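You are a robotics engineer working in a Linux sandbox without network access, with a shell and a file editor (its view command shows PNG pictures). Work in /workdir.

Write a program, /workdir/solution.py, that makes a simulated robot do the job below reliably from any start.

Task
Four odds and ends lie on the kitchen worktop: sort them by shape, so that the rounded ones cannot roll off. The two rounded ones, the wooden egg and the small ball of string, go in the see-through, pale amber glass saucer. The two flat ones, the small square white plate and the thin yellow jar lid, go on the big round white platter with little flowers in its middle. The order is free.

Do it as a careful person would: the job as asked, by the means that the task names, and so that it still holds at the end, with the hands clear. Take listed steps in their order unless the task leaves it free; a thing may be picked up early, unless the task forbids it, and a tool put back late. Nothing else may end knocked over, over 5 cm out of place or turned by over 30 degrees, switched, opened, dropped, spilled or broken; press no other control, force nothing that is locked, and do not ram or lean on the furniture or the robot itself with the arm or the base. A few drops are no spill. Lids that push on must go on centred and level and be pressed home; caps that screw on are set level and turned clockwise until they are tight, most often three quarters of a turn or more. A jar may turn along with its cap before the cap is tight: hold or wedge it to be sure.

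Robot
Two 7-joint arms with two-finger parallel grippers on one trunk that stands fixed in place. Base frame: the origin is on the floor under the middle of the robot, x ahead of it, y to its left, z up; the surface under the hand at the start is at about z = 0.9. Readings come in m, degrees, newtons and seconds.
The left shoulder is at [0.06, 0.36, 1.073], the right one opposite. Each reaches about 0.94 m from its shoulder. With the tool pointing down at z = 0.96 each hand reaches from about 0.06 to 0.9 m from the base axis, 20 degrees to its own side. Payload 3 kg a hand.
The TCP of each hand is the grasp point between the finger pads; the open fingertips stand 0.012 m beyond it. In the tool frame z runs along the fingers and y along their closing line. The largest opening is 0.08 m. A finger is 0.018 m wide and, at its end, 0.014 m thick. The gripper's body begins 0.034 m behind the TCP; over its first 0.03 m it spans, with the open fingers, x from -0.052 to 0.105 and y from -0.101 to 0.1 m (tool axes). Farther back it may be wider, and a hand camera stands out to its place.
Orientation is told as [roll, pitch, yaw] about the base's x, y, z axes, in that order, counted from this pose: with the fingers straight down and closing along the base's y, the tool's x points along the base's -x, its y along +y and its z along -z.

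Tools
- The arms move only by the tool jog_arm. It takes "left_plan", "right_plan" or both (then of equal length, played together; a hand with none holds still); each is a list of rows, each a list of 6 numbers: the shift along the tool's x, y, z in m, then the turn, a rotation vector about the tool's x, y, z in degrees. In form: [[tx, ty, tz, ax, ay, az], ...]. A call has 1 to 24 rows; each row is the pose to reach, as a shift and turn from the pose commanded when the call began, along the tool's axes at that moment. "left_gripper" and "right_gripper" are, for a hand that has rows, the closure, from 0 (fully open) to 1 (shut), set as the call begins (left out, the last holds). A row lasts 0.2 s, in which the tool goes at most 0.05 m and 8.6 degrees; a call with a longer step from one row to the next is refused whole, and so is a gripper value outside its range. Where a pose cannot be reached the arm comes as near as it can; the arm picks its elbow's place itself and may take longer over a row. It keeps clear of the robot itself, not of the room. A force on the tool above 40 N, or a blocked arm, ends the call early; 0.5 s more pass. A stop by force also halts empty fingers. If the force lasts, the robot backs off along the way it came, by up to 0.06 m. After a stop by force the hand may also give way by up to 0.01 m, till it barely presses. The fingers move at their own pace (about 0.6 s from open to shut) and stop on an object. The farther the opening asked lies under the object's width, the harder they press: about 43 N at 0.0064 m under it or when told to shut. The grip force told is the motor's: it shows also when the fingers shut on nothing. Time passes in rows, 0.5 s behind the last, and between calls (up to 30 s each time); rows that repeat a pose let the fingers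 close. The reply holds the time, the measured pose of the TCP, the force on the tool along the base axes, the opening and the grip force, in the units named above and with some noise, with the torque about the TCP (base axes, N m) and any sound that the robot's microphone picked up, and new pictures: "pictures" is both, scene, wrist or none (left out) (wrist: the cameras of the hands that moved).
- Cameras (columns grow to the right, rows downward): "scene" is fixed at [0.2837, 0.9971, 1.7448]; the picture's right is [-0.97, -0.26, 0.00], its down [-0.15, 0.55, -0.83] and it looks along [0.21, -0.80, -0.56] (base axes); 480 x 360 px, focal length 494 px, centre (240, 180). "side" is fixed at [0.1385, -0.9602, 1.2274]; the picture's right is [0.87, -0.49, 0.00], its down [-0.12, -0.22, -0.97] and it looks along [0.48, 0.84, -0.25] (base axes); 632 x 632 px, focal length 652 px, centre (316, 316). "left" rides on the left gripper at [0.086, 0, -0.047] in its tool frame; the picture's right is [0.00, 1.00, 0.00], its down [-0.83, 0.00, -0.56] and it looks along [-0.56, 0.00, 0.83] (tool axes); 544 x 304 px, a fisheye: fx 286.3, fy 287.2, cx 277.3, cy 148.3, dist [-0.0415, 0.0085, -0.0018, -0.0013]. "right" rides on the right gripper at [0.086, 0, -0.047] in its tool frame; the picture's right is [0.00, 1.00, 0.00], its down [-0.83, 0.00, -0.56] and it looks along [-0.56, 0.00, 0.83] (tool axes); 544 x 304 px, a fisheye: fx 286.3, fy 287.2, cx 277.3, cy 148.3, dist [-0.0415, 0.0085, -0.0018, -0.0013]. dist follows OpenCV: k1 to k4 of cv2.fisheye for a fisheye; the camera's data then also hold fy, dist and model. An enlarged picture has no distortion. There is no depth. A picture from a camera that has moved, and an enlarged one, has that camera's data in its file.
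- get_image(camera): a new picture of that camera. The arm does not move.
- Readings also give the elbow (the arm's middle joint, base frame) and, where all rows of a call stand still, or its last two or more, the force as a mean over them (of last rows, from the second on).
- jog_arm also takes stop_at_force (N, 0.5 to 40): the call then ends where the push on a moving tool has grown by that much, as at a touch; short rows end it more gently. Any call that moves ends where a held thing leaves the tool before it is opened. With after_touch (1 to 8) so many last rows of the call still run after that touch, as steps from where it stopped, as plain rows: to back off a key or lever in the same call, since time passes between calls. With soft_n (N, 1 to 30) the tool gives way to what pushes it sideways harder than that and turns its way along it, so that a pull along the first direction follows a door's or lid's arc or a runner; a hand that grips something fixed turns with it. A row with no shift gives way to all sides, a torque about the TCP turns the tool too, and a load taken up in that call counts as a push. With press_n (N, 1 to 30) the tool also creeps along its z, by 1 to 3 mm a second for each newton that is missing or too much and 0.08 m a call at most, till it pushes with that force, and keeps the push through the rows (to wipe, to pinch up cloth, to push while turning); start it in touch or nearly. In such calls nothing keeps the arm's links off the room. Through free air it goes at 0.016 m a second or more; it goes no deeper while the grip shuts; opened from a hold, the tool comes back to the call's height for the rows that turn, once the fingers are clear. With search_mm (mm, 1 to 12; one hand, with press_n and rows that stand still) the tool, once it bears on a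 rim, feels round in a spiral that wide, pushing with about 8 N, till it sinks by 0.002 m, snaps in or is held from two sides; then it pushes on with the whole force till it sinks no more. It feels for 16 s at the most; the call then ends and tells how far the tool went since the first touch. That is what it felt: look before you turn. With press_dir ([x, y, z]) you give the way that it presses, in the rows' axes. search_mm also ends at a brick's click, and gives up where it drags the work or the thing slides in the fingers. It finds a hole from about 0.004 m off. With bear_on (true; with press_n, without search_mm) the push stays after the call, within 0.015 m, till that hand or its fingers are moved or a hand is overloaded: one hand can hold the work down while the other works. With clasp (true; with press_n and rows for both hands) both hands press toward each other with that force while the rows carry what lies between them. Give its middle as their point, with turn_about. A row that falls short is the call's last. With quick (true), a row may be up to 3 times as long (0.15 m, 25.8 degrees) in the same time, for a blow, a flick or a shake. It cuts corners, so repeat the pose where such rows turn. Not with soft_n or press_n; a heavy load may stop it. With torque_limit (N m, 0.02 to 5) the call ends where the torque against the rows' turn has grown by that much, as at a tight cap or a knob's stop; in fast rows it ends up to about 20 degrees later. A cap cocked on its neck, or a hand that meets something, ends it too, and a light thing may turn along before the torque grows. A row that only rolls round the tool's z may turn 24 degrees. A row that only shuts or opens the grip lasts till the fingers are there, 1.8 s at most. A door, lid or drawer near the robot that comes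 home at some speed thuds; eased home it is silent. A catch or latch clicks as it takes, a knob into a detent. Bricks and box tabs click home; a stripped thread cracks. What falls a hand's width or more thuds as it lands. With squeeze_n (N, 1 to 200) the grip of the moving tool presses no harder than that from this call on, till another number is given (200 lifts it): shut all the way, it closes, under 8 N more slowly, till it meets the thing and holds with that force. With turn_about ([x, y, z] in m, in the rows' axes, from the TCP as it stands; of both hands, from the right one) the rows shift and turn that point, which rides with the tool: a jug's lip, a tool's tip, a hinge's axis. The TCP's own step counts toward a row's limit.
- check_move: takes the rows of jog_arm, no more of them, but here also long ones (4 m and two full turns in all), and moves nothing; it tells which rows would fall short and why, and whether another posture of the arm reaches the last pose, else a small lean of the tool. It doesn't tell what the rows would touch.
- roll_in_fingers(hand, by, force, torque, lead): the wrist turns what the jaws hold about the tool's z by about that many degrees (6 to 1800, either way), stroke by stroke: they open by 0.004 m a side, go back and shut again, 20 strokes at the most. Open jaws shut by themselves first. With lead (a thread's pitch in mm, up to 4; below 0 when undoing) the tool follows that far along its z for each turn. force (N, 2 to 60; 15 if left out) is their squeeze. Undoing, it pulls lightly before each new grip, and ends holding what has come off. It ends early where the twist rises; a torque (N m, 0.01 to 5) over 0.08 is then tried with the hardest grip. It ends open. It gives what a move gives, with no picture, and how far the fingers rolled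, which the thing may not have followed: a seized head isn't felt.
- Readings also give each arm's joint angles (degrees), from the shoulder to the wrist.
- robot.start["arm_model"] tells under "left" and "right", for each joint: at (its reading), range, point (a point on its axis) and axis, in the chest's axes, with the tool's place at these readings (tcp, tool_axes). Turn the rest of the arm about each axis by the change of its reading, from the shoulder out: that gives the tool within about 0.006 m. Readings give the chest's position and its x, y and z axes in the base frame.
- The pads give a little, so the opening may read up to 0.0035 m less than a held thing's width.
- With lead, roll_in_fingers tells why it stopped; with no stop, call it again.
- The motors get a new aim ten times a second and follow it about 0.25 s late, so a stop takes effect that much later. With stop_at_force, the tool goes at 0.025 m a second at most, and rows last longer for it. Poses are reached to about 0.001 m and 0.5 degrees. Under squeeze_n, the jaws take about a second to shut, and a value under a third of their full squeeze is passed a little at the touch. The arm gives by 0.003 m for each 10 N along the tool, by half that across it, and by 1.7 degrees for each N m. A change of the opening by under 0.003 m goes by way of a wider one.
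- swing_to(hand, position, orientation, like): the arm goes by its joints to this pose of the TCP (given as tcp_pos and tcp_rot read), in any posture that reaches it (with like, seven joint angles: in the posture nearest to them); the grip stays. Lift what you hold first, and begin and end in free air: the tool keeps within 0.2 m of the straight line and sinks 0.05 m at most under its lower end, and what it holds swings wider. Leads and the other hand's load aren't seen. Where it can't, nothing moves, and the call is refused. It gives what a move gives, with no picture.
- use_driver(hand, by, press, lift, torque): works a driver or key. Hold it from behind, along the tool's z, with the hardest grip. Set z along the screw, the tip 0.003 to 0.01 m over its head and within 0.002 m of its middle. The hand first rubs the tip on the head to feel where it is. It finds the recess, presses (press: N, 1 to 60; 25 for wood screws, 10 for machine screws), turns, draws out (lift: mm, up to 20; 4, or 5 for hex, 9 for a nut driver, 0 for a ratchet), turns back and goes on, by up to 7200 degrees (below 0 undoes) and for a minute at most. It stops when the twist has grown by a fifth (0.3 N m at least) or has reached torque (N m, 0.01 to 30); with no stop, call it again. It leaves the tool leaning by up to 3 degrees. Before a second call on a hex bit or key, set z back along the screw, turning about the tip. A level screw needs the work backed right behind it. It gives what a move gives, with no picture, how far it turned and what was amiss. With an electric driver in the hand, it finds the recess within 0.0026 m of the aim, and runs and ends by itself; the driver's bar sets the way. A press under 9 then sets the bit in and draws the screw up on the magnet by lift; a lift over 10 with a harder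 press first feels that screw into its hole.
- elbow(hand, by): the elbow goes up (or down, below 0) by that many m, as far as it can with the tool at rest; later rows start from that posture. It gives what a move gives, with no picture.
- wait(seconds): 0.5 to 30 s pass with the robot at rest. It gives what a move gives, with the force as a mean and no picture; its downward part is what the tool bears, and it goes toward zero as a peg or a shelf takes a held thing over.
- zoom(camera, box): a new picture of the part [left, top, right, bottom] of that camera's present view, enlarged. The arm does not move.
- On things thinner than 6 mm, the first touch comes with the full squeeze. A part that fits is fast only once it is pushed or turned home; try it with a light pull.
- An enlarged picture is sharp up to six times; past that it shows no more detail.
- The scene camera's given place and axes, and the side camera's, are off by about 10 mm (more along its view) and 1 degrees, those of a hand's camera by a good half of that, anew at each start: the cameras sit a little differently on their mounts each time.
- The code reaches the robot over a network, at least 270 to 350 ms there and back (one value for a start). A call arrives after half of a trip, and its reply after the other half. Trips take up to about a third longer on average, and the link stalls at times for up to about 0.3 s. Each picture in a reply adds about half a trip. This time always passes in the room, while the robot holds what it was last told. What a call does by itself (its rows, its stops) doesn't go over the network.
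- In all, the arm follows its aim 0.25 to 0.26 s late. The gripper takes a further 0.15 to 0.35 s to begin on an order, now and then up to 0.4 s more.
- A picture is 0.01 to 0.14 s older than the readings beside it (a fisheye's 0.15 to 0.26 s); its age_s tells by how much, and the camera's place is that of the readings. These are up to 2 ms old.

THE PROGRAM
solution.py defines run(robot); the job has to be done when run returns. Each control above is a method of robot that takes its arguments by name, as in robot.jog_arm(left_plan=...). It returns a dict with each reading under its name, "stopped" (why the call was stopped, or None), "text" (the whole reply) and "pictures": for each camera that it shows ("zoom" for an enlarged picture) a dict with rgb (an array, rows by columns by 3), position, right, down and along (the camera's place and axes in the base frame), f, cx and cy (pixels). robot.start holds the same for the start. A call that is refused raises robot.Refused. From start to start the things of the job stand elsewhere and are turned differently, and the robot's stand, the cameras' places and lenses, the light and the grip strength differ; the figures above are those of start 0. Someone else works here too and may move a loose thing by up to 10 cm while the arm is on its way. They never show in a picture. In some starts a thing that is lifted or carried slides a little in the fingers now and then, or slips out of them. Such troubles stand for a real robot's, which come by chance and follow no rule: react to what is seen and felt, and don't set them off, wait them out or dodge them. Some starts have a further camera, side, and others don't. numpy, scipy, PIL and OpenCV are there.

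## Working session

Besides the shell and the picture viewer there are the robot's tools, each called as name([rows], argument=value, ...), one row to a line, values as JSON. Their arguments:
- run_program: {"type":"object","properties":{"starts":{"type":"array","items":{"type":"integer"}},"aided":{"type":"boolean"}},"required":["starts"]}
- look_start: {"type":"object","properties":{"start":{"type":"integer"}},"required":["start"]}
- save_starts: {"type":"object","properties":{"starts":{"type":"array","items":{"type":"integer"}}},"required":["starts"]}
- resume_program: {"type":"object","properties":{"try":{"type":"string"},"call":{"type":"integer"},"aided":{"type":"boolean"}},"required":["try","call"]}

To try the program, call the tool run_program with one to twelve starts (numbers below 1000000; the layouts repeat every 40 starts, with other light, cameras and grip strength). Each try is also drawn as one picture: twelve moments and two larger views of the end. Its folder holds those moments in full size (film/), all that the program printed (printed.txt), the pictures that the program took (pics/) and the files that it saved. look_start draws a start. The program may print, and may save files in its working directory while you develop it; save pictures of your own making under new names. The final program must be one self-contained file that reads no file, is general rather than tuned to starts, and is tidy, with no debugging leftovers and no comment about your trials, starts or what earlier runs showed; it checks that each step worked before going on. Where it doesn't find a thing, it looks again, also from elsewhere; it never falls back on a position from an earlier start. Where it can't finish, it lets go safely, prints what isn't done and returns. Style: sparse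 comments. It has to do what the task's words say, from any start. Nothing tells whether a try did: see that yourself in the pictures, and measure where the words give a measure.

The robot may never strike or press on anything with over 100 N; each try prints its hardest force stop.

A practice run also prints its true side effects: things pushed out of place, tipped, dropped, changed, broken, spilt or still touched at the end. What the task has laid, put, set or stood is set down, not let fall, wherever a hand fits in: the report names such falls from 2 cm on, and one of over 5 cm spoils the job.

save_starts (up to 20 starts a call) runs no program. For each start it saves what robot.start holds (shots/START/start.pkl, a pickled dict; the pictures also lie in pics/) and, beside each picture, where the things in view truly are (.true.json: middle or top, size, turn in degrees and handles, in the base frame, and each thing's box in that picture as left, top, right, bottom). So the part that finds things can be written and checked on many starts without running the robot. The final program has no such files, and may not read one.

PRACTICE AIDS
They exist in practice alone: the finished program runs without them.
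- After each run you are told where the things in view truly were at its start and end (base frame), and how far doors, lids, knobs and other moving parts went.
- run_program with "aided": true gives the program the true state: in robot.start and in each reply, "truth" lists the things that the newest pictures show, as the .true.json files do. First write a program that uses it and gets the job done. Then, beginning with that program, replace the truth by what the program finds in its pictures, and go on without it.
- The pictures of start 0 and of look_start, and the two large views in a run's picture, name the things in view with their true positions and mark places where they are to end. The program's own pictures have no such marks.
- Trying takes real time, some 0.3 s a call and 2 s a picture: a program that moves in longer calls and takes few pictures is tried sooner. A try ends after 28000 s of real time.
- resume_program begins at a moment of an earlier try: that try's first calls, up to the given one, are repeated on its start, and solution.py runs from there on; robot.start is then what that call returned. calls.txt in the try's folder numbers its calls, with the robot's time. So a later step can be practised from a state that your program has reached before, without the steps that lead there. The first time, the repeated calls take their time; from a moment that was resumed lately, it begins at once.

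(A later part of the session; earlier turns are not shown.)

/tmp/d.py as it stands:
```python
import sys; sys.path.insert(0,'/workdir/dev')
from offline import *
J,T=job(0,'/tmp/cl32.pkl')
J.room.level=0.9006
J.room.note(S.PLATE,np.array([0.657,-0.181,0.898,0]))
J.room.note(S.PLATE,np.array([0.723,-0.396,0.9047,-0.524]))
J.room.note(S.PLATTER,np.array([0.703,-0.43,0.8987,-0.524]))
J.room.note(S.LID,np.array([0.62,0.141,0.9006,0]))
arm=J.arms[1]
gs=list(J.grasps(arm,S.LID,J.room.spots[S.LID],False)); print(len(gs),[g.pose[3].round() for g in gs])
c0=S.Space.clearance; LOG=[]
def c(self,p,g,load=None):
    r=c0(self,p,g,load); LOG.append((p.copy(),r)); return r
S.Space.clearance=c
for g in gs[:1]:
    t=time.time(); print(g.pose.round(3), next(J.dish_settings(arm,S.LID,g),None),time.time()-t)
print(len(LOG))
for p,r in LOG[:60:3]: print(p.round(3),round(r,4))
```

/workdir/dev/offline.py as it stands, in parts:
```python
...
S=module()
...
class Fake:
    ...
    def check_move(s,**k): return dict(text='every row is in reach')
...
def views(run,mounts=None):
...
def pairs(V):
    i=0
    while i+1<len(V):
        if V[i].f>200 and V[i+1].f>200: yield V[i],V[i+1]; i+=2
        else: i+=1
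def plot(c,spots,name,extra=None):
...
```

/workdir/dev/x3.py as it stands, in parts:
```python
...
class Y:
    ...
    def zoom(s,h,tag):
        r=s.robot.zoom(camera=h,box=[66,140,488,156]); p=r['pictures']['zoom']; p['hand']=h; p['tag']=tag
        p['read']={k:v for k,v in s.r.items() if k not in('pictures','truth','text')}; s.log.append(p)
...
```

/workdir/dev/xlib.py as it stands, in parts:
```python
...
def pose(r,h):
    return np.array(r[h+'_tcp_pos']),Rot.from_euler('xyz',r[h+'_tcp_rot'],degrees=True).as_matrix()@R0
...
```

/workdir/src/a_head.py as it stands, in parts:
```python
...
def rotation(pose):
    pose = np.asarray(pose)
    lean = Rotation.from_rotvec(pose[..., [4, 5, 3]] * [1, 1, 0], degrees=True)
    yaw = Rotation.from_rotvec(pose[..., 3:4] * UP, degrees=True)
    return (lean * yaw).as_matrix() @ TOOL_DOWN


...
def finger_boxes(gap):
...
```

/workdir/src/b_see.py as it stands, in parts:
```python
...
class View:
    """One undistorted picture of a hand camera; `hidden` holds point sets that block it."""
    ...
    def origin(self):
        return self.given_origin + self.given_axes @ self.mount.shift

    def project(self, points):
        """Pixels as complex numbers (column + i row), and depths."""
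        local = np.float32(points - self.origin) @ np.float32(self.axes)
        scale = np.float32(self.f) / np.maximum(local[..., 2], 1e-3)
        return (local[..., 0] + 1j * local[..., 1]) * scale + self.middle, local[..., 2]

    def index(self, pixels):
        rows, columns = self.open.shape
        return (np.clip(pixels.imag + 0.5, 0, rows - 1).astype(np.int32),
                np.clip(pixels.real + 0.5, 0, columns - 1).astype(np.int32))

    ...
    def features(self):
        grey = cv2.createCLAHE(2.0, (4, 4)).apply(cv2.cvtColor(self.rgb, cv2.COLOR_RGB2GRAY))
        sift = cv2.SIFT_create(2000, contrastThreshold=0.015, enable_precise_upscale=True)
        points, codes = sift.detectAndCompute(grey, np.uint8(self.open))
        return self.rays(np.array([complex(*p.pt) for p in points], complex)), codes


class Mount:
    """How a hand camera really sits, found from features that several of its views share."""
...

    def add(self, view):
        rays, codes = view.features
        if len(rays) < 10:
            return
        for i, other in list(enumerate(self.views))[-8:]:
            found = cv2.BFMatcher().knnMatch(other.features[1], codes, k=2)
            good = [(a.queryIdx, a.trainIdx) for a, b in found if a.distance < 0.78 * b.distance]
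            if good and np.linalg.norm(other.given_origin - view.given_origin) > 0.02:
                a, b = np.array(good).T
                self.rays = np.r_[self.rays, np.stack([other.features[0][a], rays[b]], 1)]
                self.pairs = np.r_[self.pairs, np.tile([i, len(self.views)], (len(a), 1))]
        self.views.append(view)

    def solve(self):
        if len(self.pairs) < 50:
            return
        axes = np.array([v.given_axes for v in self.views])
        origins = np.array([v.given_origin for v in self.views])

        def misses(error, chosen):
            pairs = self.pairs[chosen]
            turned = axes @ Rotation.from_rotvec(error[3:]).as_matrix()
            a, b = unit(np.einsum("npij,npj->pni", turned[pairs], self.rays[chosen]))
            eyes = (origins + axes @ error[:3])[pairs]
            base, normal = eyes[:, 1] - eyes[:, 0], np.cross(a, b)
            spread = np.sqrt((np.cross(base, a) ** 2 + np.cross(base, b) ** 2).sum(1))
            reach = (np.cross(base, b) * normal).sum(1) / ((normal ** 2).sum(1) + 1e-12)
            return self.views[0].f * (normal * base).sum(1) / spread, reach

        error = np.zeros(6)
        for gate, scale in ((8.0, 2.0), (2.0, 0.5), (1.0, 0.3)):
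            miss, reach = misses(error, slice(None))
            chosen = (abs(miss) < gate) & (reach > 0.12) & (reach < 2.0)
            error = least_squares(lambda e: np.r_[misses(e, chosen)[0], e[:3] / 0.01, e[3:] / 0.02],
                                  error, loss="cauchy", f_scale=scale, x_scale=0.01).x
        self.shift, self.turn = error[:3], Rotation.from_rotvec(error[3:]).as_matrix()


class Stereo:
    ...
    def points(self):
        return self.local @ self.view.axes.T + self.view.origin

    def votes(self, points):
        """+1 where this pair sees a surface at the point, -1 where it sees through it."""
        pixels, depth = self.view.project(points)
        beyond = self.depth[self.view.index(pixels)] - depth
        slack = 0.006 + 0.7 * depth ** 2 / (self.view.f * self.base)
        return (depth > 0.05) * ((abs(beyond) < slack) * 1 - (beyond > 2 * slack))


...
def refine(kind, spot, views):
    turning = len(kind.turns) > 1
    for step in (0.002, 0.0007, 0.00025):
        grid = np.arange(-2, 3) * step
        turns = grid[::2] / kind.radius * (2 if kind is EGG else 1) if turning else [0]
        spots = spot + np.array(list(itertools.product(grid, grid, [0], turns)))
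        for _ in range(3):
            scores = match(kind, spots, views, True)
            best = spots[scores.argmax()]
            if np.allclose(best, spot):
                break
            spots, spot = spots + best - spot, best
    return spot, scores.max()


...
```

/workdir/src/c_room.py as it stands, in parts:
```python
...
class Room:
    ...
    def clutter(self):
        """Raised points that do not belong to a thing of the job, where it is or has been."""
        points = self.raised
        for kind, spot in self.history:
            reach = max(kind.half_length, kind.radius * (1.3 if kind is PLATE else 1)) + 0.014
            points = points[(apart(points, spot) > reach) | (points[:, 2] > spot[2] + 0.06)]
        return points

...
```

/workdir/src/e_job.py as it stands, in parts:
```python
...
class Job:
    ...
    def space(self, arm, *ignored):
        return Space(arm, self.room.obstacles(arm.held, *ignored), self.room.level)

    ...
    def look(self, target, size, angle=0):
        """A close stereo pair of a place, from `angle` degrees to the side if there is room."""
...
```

```bash
cd /workdir && cat >> /tmp/d.py <<'EOF'
sp=J.space(arm,S.LID)
for p,_ in LOG[:12:3]:
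    turn=S.rotation(p); low,high=np.array(S.finger_boxes(0.08)+S.HAND_BOXES).transpose(1,0,2)
    local=((sp.points-p[:3])@turn)[:,None]
    d=np.linalg.norm(np.maximum(np.maximum(low-local,local-high),0),axis=2)
    i,b=np.nonzero(d<1e-6); print(sp.points[i].round(3)[:5].tolist(),b)
plot(J.room.clutter(),J.room.spots,'/workdir/view/cl32.png')
EOF
python3 /tmp/d.py | tail -4
```

```text
[[0.68, -0.462, 1.025], [0.677, -0.458, 1.024], [0.678, -0.453, 1.028], [0.68, -0.457, 1.028], [0.68, -0.454, 1.028]] [7 7 7 7 7]
[[0.68, -0.462, 1.025], [0.677, -0.458, 1.024], [0.678, -0.453, 1.028], [0.68, -0.457, 1.028], [0.68, -0.454, 1.028]] [7 7 7 7 7]
[[0.68, -0.462, 1.025], [0.677, -0.458, 1.024], [0.678, -0.453, 1.028], [0.68, -0.457, 1.028], [0.68, -0.454, 1.028]] [7 7 7 7 7]
[[0.68, -0.462, 1.025], [0.677, -0.458, 1.024], [0.678, -0.453, 1.028], [0.68, -0.457, 1.028], [0.68, -0.454, 1.028]] [7 7 7 7 7 2 2 2 2]
```

View /workdir/view/cl32.png

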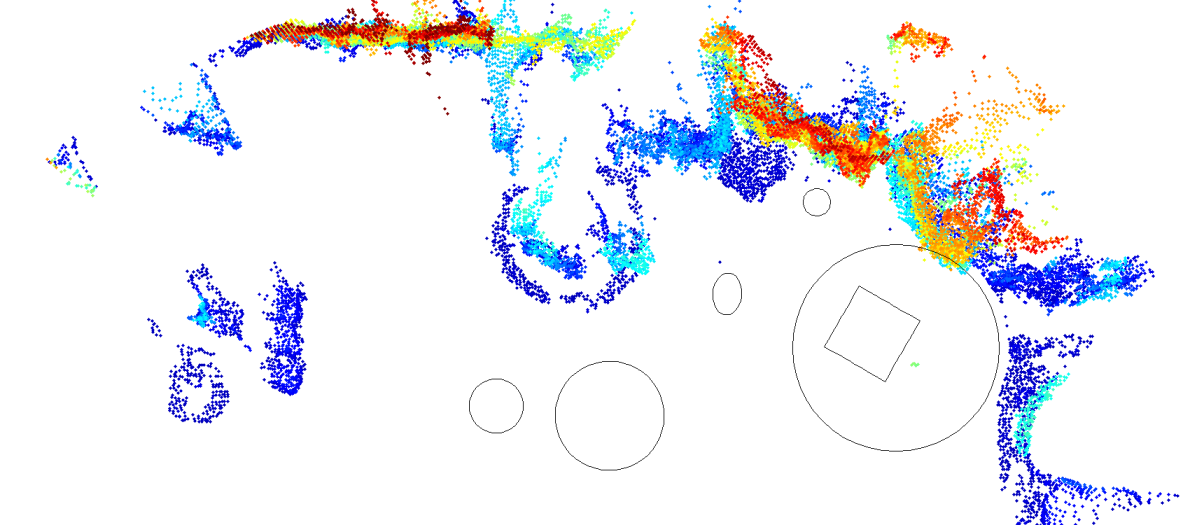

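```bash
cd /workdir && cp -r src src_v1 && cat > src/a_head.py <<'EOF'
"""Sort four things by shape: egg and ball into the saucer, square plate and lid onto the platter.

The hand cameras calibrate themselves, map the worktop by stereo and find the things by their
outlines. Every move is checked against that map, every step against what is seen and felt.

A pose is (x, y, z, yaw, lean about x, lean about y) in metres and degrees, in the base frame.
A spot is (x, y, z of the thing's foot, turn in radians).
"""
import heapq
from collections import Counter
from dataclasses import dataclass
from functools import cached_property
from itertools import islice, product

import cv2
import numpy as np
from scipy import ndimage
from scipy.optimize import least_squares
from scipy.spatial import cKDTree
from scipy.spatial.transform import Rotation

HANDS = ("left", "right")
TOOL_DOWN = np.diag([-1.0, 1.0, -1.0])
UP = np.array([0.0, 0.0, 1.0])
ALL_ROUND = np.radians(np.arange(0, 360, 7.5))
WORKTOP_Z = 0.9
HEADROOM = 0.45
FINGERTIP = 0.012
FULL_GAP = 0.08
SQUEEZE = 28
TOUCH = 3.5
APPROACH = 0.055
CARRY = 0.038
LIKELY = 0.28
NORMAL_BOX, WIDE_BOX = [66, 140, 488, 156], [0, 0, 544, 304]

# One half of the shut hand in the tool frame: fingertip, finger, body, rear block, camera, wrist.
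HAND_BOXES = np.array([((-0.0095, 0, -0.008), (0.0095, 0.014, FINGERTIP)),
                       ((-0.0095, 0, -0.034), (0.0095, 0.026, -0.008)),
                       ((-0.026, 0, -0.100), (0.026, 0.101, -0.034)),
                       ((-0.052, 0, -0.100), (0.033, 0.101, -0.045)),
                       ((0.030, 0, -0.100), (0.103, 0.016, -0.049)),
                       ((-0.080, 0, -0.150), (0.050, 0.080, -0.100)),
                       ((-0.050, 0, -0.290), (0.050, 0.050, -0.150))])


class Setback(Exception):
    """A step did not work out; the job goes on from a new look."""


@dataclass(frozen=True, eq=False)
class Kind:
    """`sure` is the likeness that settles it; `tint` bounds its yellow and red against the ground."""
    name: str
    shape: str
    radius: float
    height: float
    sure: float
    tint: tuple
    turns: tuple = (0.0,)
    half_length: float = 0.0
    floor_radius: float = 0.0
    floor_height: float = 0.0


EGG = Kind("wooden egg", "oval", 0.0205, 0.040, 0.56, ((0.03, 0.35), (0.02, 0.40)),
           turns=tuple(np.radians(range(0, 180, 20))), half_length=0.030)
BALL = Kind("ball of string", "drum", 0.0195, 0.042, 0.42, ((0.02, 0.25), (-0.07, 0.20)))
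LID = Kind("yellow lid", "drum", 0.0385, 0.011, 0.45, ((0.20, 0.90), (-0.15, 0.20)))
PLATE = Kind("square plate", "square", 0.050, 0.010, 0.55, ((-0.15, 0.03), (-0.30, 0.06)),
             turns=tuple(np.radians(range(0, 90, 6))), floor_height=0.0047)
SAUCER = Kind("glass saucer", "dish", 0.078, 0.021, 0.48, ((-0.03, 0.20), (-0.10, 0.15)),
              floor_radius=0.050, floor_height=0.005)
PLATTER = Kind("platter", "dish", 0.148, 0.022, 0.55, ((-0.15, 0.05), (-0.30, 0.02)),
               floor_radius=0.096, floor_height=0.006)
GOALS = {PLATE: PLATTER, LID: PLATTER, BALL: SAUCER, EGG: SAUCER}
DISHES, FLAT = (PLATTER, SAUCER), (PLATE, LID)


def heading(angle):
    return np.stack([np.cos(angle), np.sin(angle)], -1)


def unit(vectors):
    return vectors / np.linalg.norm(vectors, axis=-1, keepdims=True)


def apart(a, b):
    """Distance over the worktop."""
    return np.linalg.norm(np.asarray(a)[..., :2] - np.asarray(b)[..., :2], axis=-1)


def grid(*axes):
    """All combinations of the values, as one flat array for each axis."""
    return [values.ravel() for values in np.meshgrid(*axes, indexing="ij")]


def disc(centre, radius, step):
    line = np.arange(-int(radius / step), int(radius / step) + 1) * step
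    offsets = np.transpose(grid(line, line))
    return centre[:2] + offsets[np.linalg.norm(offsets, axis=1) <= radius]


def thinned(points, cell):
    """Indices of one point for each cube of that size."""
    return np.unique(np.int64(points / cell) @ [1 << 32, 1 << 16, 1], return_index=True)[1]


def rotation(pose):
    lean = Rotation.from_rotvec(pose[..., [4, 5, 3]] * [1, 1, 0], degrees=True)
    yaw = Rotation.from_rotvec(pose[..., 3:4] * UP, degrees=True)
    return (lean * yaw).as_matrix() @ TOOL_DOWN


def posed(position, yaw, pitch=0.0, roll=0.0):
    """Pitch leans the fingers ahead along the yaw, roll leans them to its left."""
    lean = (roll - 1j * pitch) * np.exp(1j * np.radians(yaw))
    return np.concatenate([position, np.stack([yaw, lean.real, lean.imag], -1)], -1)


def shifted(pose, shift):
    return pose + np.concatenate([shift, np.zeros_like(shift)], -1)


def backed(pose, distance):
    return shifted(pose, -distance * rotation(pose)[..., 2])


def hand_boxes(gap):
    """Low and high corners of the boxes, with the fingers that far apart."""
    spread = np.outer(np.arange(len(HAND_BOXES)) < 2, (0, 0.5, 0))
    return [HAND_BOXES[:, end] + np.multiply.outer(gap, spread) for end in (0, 1)]

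EOF
python3 - <<'EOF'
import re
p='/workdir/src/b_see.py'; s=open(p).read()
s=s.replace('''        sift = cv2.SIFT_create(2000, contrastThreshold=0.015, enable_precise_upscale=True)
        points, codes = sift.detectAndCompute(grey, np.uint8(self.open))
        return self.rays(np.array([complex(*p.pt) for p in points], complex)), codes
''','''        sift = cv2.SIFT_create(1500, contrastThreshold=0.015, enable_precise_upscale=True)
        points, codes = sift.detectAndCompute(grey, np.uint8(self.open))
        rays = self.rays(np.array([complex(*p.pt) for p in points], complex))
        return rays, unit(codes) if points else None
''')
old=s[s.index('    def add(self, view):\n        rays, codes'):s.index('    def solve(self):')]
new='''    def learn(self, views):
        if len(self.views) < 16:
            for view in views:
                self.add(view)
            self.solve()

    def add(self, view):
        rays, codes = view.features
        if len(rays) < 10:
            return
        for i, other in list(enumerate(self.views))[-8:]:
            if np.linalg.norm(other.given_origin - view.given_origin) > 0.02:
                unlike = 1 - other.features[1] @ codes.T
                nearest, least = unlike.argmin(1), unlike.min(1)
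                unlike[np.arange(len(unlike)), nearest] = 2
                good = np.flatnonzero(least < 0.6 * unlike.min(1))
                good = good[::len(good) // 150 + 1]
                matched = np.stack([other.features[0][good], rays[nearest[good]]], 1)
                self.rays = np.r_[self.rays, matched]
                self.pairs = np.r_[self.pairs, np.tile([i, len(self.views)], (len(good), 1))]
        self.views.append(view)

'''
s=s.replace(old,new)
s=s.replace('''        grid = np.arange(-2, 3) * step
        turns = grid[::2] / kind.radius * (2 if kind is EGG else 1) if turning else [0]
        spots = spot + np.array(list(itertools.product(grid, grid, [0], turns)))
''','''        line = np.arange(-2, 3) * step
        turns = line[::2] / kind.radius * (2 if kind is EGG else 1) if turning else [0]
        spots = spot + np.transpose(grid(line, line, [0], turns))
''')
open(p,'w').write(s)
EOF
cat > src/c_room.py <<'EOF'

# ---------------------------------------------------------------------------------- the room

def dish_height(dish, distance):
    return np.interp(distance, (dish.floor_radius, dish.radius), (dish.floor_height, dish.height))


def extent(kind, angle):
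    """How far a thing reaches from its middle, at that angle to its length."""
    along, across = abs(np.cos(angle)), abs(np.sin(angle))
    if kind.shape == "square":
        return kind.radius * (along + across)
    return np.hypot((kind.half_length or kind.radius) * along, kind.radius * across)


def reach(kind, spots, origin):
    """How far a thing at each of the spots reaches from `origin`, in all directions."""
    offsets = (spots[..., :2] - origin[:2]) @ heading(ALL_ROUND).T
    return offsets + extent(kind, ALL_ROUND - spots[..., 3:])


def gap_between(kind, spots, other, other_spot):
    return (-reach(kind, spots, other_spot) - extent(other, ALL_ROUND - other_spot[3])).max(-1)


def surface(kind, spot):
    """Points on a thing's surface; a dish's flat floor is left out."""
    if kind.shape == "dish":
        radii = np.linspace(kind.floor_radius + 0.004, kind.radius + 0.002, 7)
        layers = zip(radii / kind.radius, dish_height(kind, radii))
    elif kind.shape == "oval":
        angles = np.linspace(0.2, np.pi - 0.2, 9)
        layers = zip(np.sin(angles), kind.height / 2 * (1 - np.cos(angles)))
    else:
        layers = [(1, z) for z in np.linspace(0, kind.height, 2 + int(kind.height / 0.01))]
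        layers += [(scale, kind.height) for scale in (0.25, 0.5, 0.75)]
    ring = heading(np.linspace(0, 2 * np.pi, 8 * int(kind.radius * 160), endpoint=False))
    if kind.shape == "square":
        ring /= abs(ring).max(1, keepdims=True)
    ring *= (kind.half_length or kind.radius, kind.radius)
    ring = ring @ heading(spot[3] + np.array([0, np.pi / 2]))
    return spot[:3] + np.vstack([np.insert(scale * ring, 2, z, 1) for scale, z in layers])


def solid(points, level):
    """The points without the specks that false stereo matches leave in the air."""
    if not len(points):
        return points
    cells = tuple(np.int32((points - points.min(0)) / 0.008).T)
    filled = np.zeros(np.max(cells, 1) + 1, bool)
    filled[cells] = True
    group = ndimage.label(filled, np.ones((3, 3, 3)))[0][cells]
    size, low = np.bincount(group), np.bincount(group, points[:, 2] < level + 0.03)
    return points[(size >= np.where(low > 0, 8, 40))[group]]


class Room:
    """The worktop, what stands on it, and where the things of the job were last seen."""
    CELL, CORNER, SHAPE = 0.005, np.array([-0.1, -1.2]), (280, 480)

    def __init__(self):
        self.level = WORKTOP_Z
        self.pairs, self.spots, self.history = [], {}, []
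        self.points = self.raised = np.zeros((0, 3))

    def add(self, pair, limbs):
        points = pair.points
        keep = (points[:, 2] > self.level - 0.03) & (points[:, 2] < self.level + 0.5)
        keep &= (apart(points, (0, 0)) < 1.25) & (cKDTree(limbs).query(points)[0] > 0.13)
        keep = np.flatnonzero(keep)
        pair.local = pair.local[keep[thinned(points[keep], 0.004)]]
        self.pairs.append(pair)
        self.points = np.vstack([p.points for p in self.pairs])
        heights = self.points[:, 2]
        if (abs(heights - self.level) < 0.01).sum() > 2000:
            for band in (0.02, 0.008, 0.004):
                self.level = np.median(heights[abs(heights - self.level) < band])
        raised = self.points[heights > self.level + 0.014]
        raised = raised[thinned(raised, 0.005)]
        self.raised = solid(raised[sum(p.votes(raised) for p in self.pairs) > 0.5], self.level)

    def note(self, kind, spot):
        self.spots[kind] = spot
        self.history.append((kind, spot))

    def clutter(self):
        """Raised points that do not belong to a thing of the job, where it is or has been."""
        points = self.raised
        for kind, spot in self.history:
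            beside = apart(points, spot) > extent(kind, ALL_ROUND).max() + 0.012
            points = points[beside | (points[:, 2] > spot[2] + 0.06)]
        return points

    def obstacles(self, *ignored):
        things = [surface(kind, spot) for kind, spot in self.spots.items() if kind not in ignored]
        return np.vstack([self.clutter(), *things])

    def feet(self, kind, places):
        """The places, each at the height of the worktop or of the dish that stands there."""
        heights = np.zeros(len(places))
        for dish in DISHES:
            if kind not in DISHES and dish in self.spots:
                distance = apart(places, self.spots[dish])
                heights = np.where(distance < dish.radius, dish_height(dish, distance), heights)
        return np.c_[places, self.level + heights]

    def worktop(self, tolerance, hole):
        """Places seen level with the worktop, holes filled, and how far inside its edges they are."""
        points = self.points[abs(self.points[:, 2] - self.level) < tolerance]
        cells = np.int32((points[:, :2] - self.CORNER) / self.CELL)
        cells = cells[((cells >= 0) & (cells < self.SHAPE)).all(1)]
        seen = np.zeros(self.SHAPE, np.uint8)
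        seen[tuple(cells.T)] = 1
        seen = cv2.morphologyEx(seen, cv2.MORPH_CLOSE, np.ones((int(hole / self.CELL) | 1,) * 2))
        inside = ndimage.distance_transform_edt(seen)[seen > 0] * self.CELL
        return (np.argwhere(seen) + 0.5) * self.CELL + self.CORNER, inside

    def holds(self, dish, kind):
        if dish not in self.spots or kind not in self.spots:
            return False
        return reach(kind, self.spots[kind], self.spots[dish]).max() < dish.radius - 0.004


class Space:
    """Tells how much room an arm's hand, and what it holds, has among some obstacle points."""
    AMPLE = 0.025

    def __init__(self, arm, points, level):
        self.arm, self.points, self.level = arm, np.float32(points), level
        self.tree = cKDTree(points, balanced_tree=False)

    def nearest(self, points, limit):
        return self.tree.query(points, distance_upper_bound=limit)[0]

    def clearance(self, poses, gaps, load=None):
        turns, places = rotation(poses), poses[:, None, :3]
        low, high = hand_boxes(np.broadcast_to(gaps, len(poses)))
        up = turns[:, None, 2].copy()
        up[..., 1] = -abs(up[..., 1])
        lowest = places[..., 2] - self.level + np.minimum(low * up, high * up).sum(2)
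        room = np.minimum(lowest[:, 2:].min(1), self.nearest(self.arm.wrist(poses), 0.12) - 0.085)

        middles = backed(poses, 0.11)[:, :3]
        around = (self.points > middles.min(0) - 0.21) & (self.points < middles.max(0) + 0.21)
        local = (self.points[around.all(1)] - np.float32(places)) @ np.float32(turns)
        local[..., 1] = abs(local[..., 1])
        close = (local > low.min((0, 1)) - self.AMPLE) & (local < high.max((0, 1)) + self.AMPLE)
        which, point = np.nonzero(close[..., 0] & close[..., 1] & close[..., 2])
        local = local[which, point, None]
        outside = np.maximum(np.maximum(low[which] - local, local - high[which]), 0)
        np.minimum.at(room, which, np.linalg.norm(outside, axis=2).min(1))

        if load is not None:
            held = load @ turns.transpose(0, 2, 1) + places
            room = np.minimum(room, self.nearest(held, self.AMPLE).min(1))
        return np.where(lowest[:, :2].min(1) > 0, np.minimum(room, self.AMPLE), 0)

    def ranked(self, poses, costs, gaps, least, backs=(0.002, 0.025, APPROACH)):
        """Indices of reachable poses with a clear approach, cheapest and roomiest first."""
        gaps = np.broadcast_to(gaps, len(poses))
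        order = np.argsort(costs)[:np.isfinite(costs).sum()]
        order = order[self.arm.reaches(poses[order])][:1500] if len(order) else order
        waiting = []
        for first in range(0, len(order), 40):
            some = order[first:first + 40]
            while waiting and waiting[0][0] <= costs[some[0]]:
                yield heapq.heappop(waiting)[1]
            rooms = np.min([self.clearance(backed(poses[some], d), gaps[some]) for d in backs], 0)
            for i, room in zip(some[rooms >= least], rooms[rooms >= least]):
                heapq.heappush(waiting, (costs[i] + 8 * (1 - room / self.AMPLE) ** 2, i))
        while waiting:
            yield heapq.heappop(waiting)[1]

    def route(self, goal, onward=()):
        """Waypoints of a clear way to the goal, low and direct if that will do, or None."""
        arm = self.arm
        ends = np.array([arm.pose, goal])
        at_ends = 0.8 * self.clearance(ends, arm.gap, arm.load) - 0.001
        outward = ends[:, :2] - arm.shoulder[:2]
        spare = np.maximum(np.linalg.norm(outward, axis=1, keepdims=True) - 0.36, 0)
        detours = product((0, 0.02, 0.05, 0.09, 0.14, 0.2), (0, 0.06, 0.13, 0.22))
        for rise, back in sorted(detours, key=sum):
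            corners = ends.copy()
            corners[:, 2] = np.maximum(ends[:, 2], ends[:, 2].min() + rise)
            corners[:, :2] -= np.minimum(back, spare) * unit(outward)
            way = [*corners, goal]
            poses = between([arm.pose, *way], 0.01, 5)
            from_ends = np.linalg.norm(poses[:, None, :3] - ends[:, :3], axis=2)
            needed = np.minimum((at_ends + 0.1 * from_ends).min(1), 0.014)
            if (arm.reaches(poses, slack=1).all()
                    and (self.clearance(poses, arm.gap, arm.load) >= needed).all()
                    and arm.can_follow([*way, *onward])):
                return way
        return None

EOF
cat > src/d_arm.py <<'EOF'

# ---------------------------------------------------------------------------------- the arms

def step_count(a, b, stride, twist):
    steps = max(np.linalg.norm((b - a)[:3]) / stride, np.linalg.norm((b - a)[3:]) / twist)
    return int(np.ceil(steps - 1e-6))


def between(way, stride, twist):
    """Evenly spaced poses along the waypoints, without the first."""
    legs = [np.linspace(a, b, step_count(a, b, stride, twist) + 1)[1:] for a, b in zip(way, way[1:])]
    poses = np.vstack(legs)
    return poses if len(poses) else np.array(way[-1:])


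class Arm:
    """One arm; `pose` is what it was last told, `measured` where it really is."""

    def __init__(self, robot, side):
        self.robot, self.side, self.reading = robot, side, robot.start
        self.mirror = 1 if side == "right" else -1
        self.shoulder = np.add(robot.start["arm_model"][side]["point"][0], robot.start["chest position"])
        self.home = posed(self.shoulder + [0.30, -0.03 * self.mirror, 0.10], 0)
        self.pose = self.home
        self.pose = self.measured
        self.mount = Mount()
        self.held = self.load = None

    @property
    def gap(self):
        return self.reading[f"{self.side}_finger_gap"]

    @property
    def parked(self):
        return np.allclose(self.pose, self.home)

    @property
    def measured(self):
        turn = Rotation.from_euler("xyz", self.reading[f"{self.side}_tcp_rot"], degrees=True)
        axis = np.cross(UP, turn.apply(UP))
        lean = Rotation.from_rotvec(axis / np.sinc(np.arcsin(np.linalg.norm(axis)) / np.pi))
        yaw = (lean.inv() * turn).as_rotvec(degrees=True)[2]
        yaw += 360 * round((self.pose[3] - yaw) / 360)
        return np.r_[self.reading[f"{self.side}_tcp_pos"], yaw, lean.as_rotvec(degrees=True)[:2]]

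    def limbs(self):
        """Points along the arm, from the shoulder to the gripper."""
        joints = [self.shoulder, self.reading[f"{self.side}_elbow"], self.wrist(self.pose),
                  backed(self.pose, 0.24)[:3], backed(self.pose, 0.06)[:3]]
        return np.vstack([np.linspace(a, b, 10) for a, b in zip(joints, joints[1:])])

    def bearing(self, places):
        offset = places[..., :2] - self.shoulder[:2]
        return np.degrees(np.arctan2(offset[..., 1], offset[..., 0]))

    def wrist(self, poses):
        axis = rotation(poses)[..., 2]
        flange = poses[..., :3] - 0.207 * axis
        inward = self.shoulder - flange
        return flange + 0.088 * unit(inward - axis * (inward * axis).sum(-1, keepdims=True))

    def reaches(self, poses, slack=0):
        """Within the arm's span and the wrist's twist and, far out, low enough for wall cabinets."""
        span = np.linalg.norm(self.wrist(poses) - self.shoulder, axis=-1)
        twist = self.mirror * (poses[..., 3] - self.bearing(poses))
        top = backed(poses, 0.3)
        near = apart(top, (0, 0)) < 0.69 + 0.03 * slack
        low = top[..., 2] < WORKTOP_Z + HEADROOM + 0.01 * slack
        return ((near | low) & (span > 0.215 - 0.01 * slack) & (span < 0.704 + 0.008 * slack)
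                & (abs(twist - 46) < 146 + 10 * slack))

    def plan(self, poses):
        """The poses as rows of shifts and turns along the tool's present axes."""
        axes = rotation(self.pose)
        turns = Rotation.from_matrix(axes.T @ rotation(poses)).as_rotvec(degrees=True)
        for before, now in zip(turns, turns[1:]):
            if np.linalg.norm(now - before) > 180:
                now -= 360 * unit(now)
        return {f"{self.side}_plan": np.c_[(poses[:, :3] - self.pose[:3]) @ axes, turns].tolist()}

    def can_follow(self, way):
        try:
            reply = self.robot.check_move(**self.plan(between([self.pose, *way], 0.2, 40)))
        except self.robot.Refused:
            return False
        return "fall short" not in reply["text"]

    def jog(self, poses, **options):
        """Play the poses; tell whether a touch ended the call."""
        try:
            self.reading = self.robot.jog_arm(**self.plan(poses), **options)
        except self.robot.Refused as refusal:
            raise Setback(f"a move of the {self.side} arm was refused: {refusal}") from None
        stopped, line = self.reading["stopped"], between([self.pose, *poses], 0.0002, 1)
        self.pose = poses[-1]
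        if stopped:
            self.pose = line[np.linalg.norm(line[:, :3] - self.measured[:3], axis=1).argmin()]
        touched = bool(stopped) and "as much as was asked" in stopped
        error = self.measured - self.pose
        if np.linalg.norm(error[:3]) > 0.012 or abs(error[3:]).max() > 4 or (stopped and not touched):
            self.pose = self.measured
            raise Setback(f"the {self.side} arm did not get through: {stopped or 'it fell short'}")
        return touched

    def follow(self, way, stride=0.03):
        """Go through the waypoints, easing into each, in as few calls as will do."""
        batch, start = [], self.pose
        for end in between([start, *way], 22 * stride, 22 * 4.8):
            count = step_count(start, end, stride, 4.8) + 1
            share = np.linspace(0, 1, count + 1)[1:]
            if len(batch) + count > 24:
                self.jog(np.array(batch))
                batch = []
            batch += list(start + np.outer(share ** 2 * (3 - 2 * share), end - start))
            start = end
        self.jog(np.array(batch + batch[-1:])[:24])

    def nudge(self, shift):
        self.follow([shifted(self.pose, shift)], stride=0.012)

    def settle(self, position, tolerance):
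        """Work off the arm's own error until the hand is there, to `tolerance` across the fingers."""
        for _ in range(4):
            error = position - self.measured[:3]
            across = error @ rotation(self.pose)[:, 1]
            if abs(across) < tolerance and np.linalg.norm(error) < 0.0035:
                return
            self.nudge(error)

    def feel(self, shift, creep=0.022):
        """Move by that much, the last `creep` of it very slowly; stop at a touch and tell of it."""
        end = shifted(self.pose, shift)
        slow = shifted(end, -unit(shift) * min(creep, np.linalg.norm(shift)))
        poses = np.vstack([between([self.pose, slow], 0.005, 1), between([slow, end], 0.002, 1)])
        return any(self.jog(poses[i:i + 24], stop_at_force=TOUCH) for i in range(0, len(poses), 24))

    def grip(self, gap):
        closure = float(np.clip(1 - gap / FULL_GAP, 0, 1))
        for _ in range(3):
            before = self.gap
            self.jog(np.tile(self.pose, (3, 1)), squeeze_n=SQUEEZE, **{f"{self.side}_gripper": closure})
            gripping = gap == 0 and self.reading[f"{self.side}_grasp_force"] > 0.5 * SQUEEZE
            if gripping or abs(self.gap - gap) < 0.002 or abs(self.gap - before) < 0.0003:
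                return

    def view(self, box=NORMAL_BOX):
        picture = self.robot.zoom(camera=self.side, box=box)["pictures"]["zoom"]
        parts = [np.transpose(grid(*zip(low, high))) * (1, side, 1)
                 for low, high in islice(zip(*hand_boxes(self.gap)), 3) for side in (-1, 1)]
        parts += [] if self.load is None else [self.load]
        here = self.measured
        return View(picture, self.mount, [part @ rotation(here).T + here[:3] for part in parts])

EOF
python3 - <<'EOF'
p='/workdir/src/b_see.py'; s=open(p).read()
s=s.replace('''        """+1 where this pair sees a surface at the point, -1 where it sees through it."""
        pixels, depth = self.view.project(points)
        beyond = self.depth[self.view.index(pixels)] - depth
        slack = 0.006 + 0.7 * depth ** 2 / (self.view.f * self.base)
        return (depth > 0.05) * ((abs(beyond) < slack) * 1 - (beyond > 2 * slack))
''','''        """For a point where this pair sees a surface, against where it sees through; more if near."""
        pixels, depth = self.view.project(points)
        beyond = self.depth[self.view.index(pixels)] - depth
        slack = 0.004 + 0.7 * depth ** 2 / (self.view.f * self.base)
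        vote = (abs(beyond) < slack) * 1.0 - (beyond > 1.5 * slack)
        return (depth > 0.05) * vote / np.linalg.norm(points - self.view.origin, axis=1) ** 2
''')
open(p,'w').write(s)
EOF
```

```text
(no output)
```

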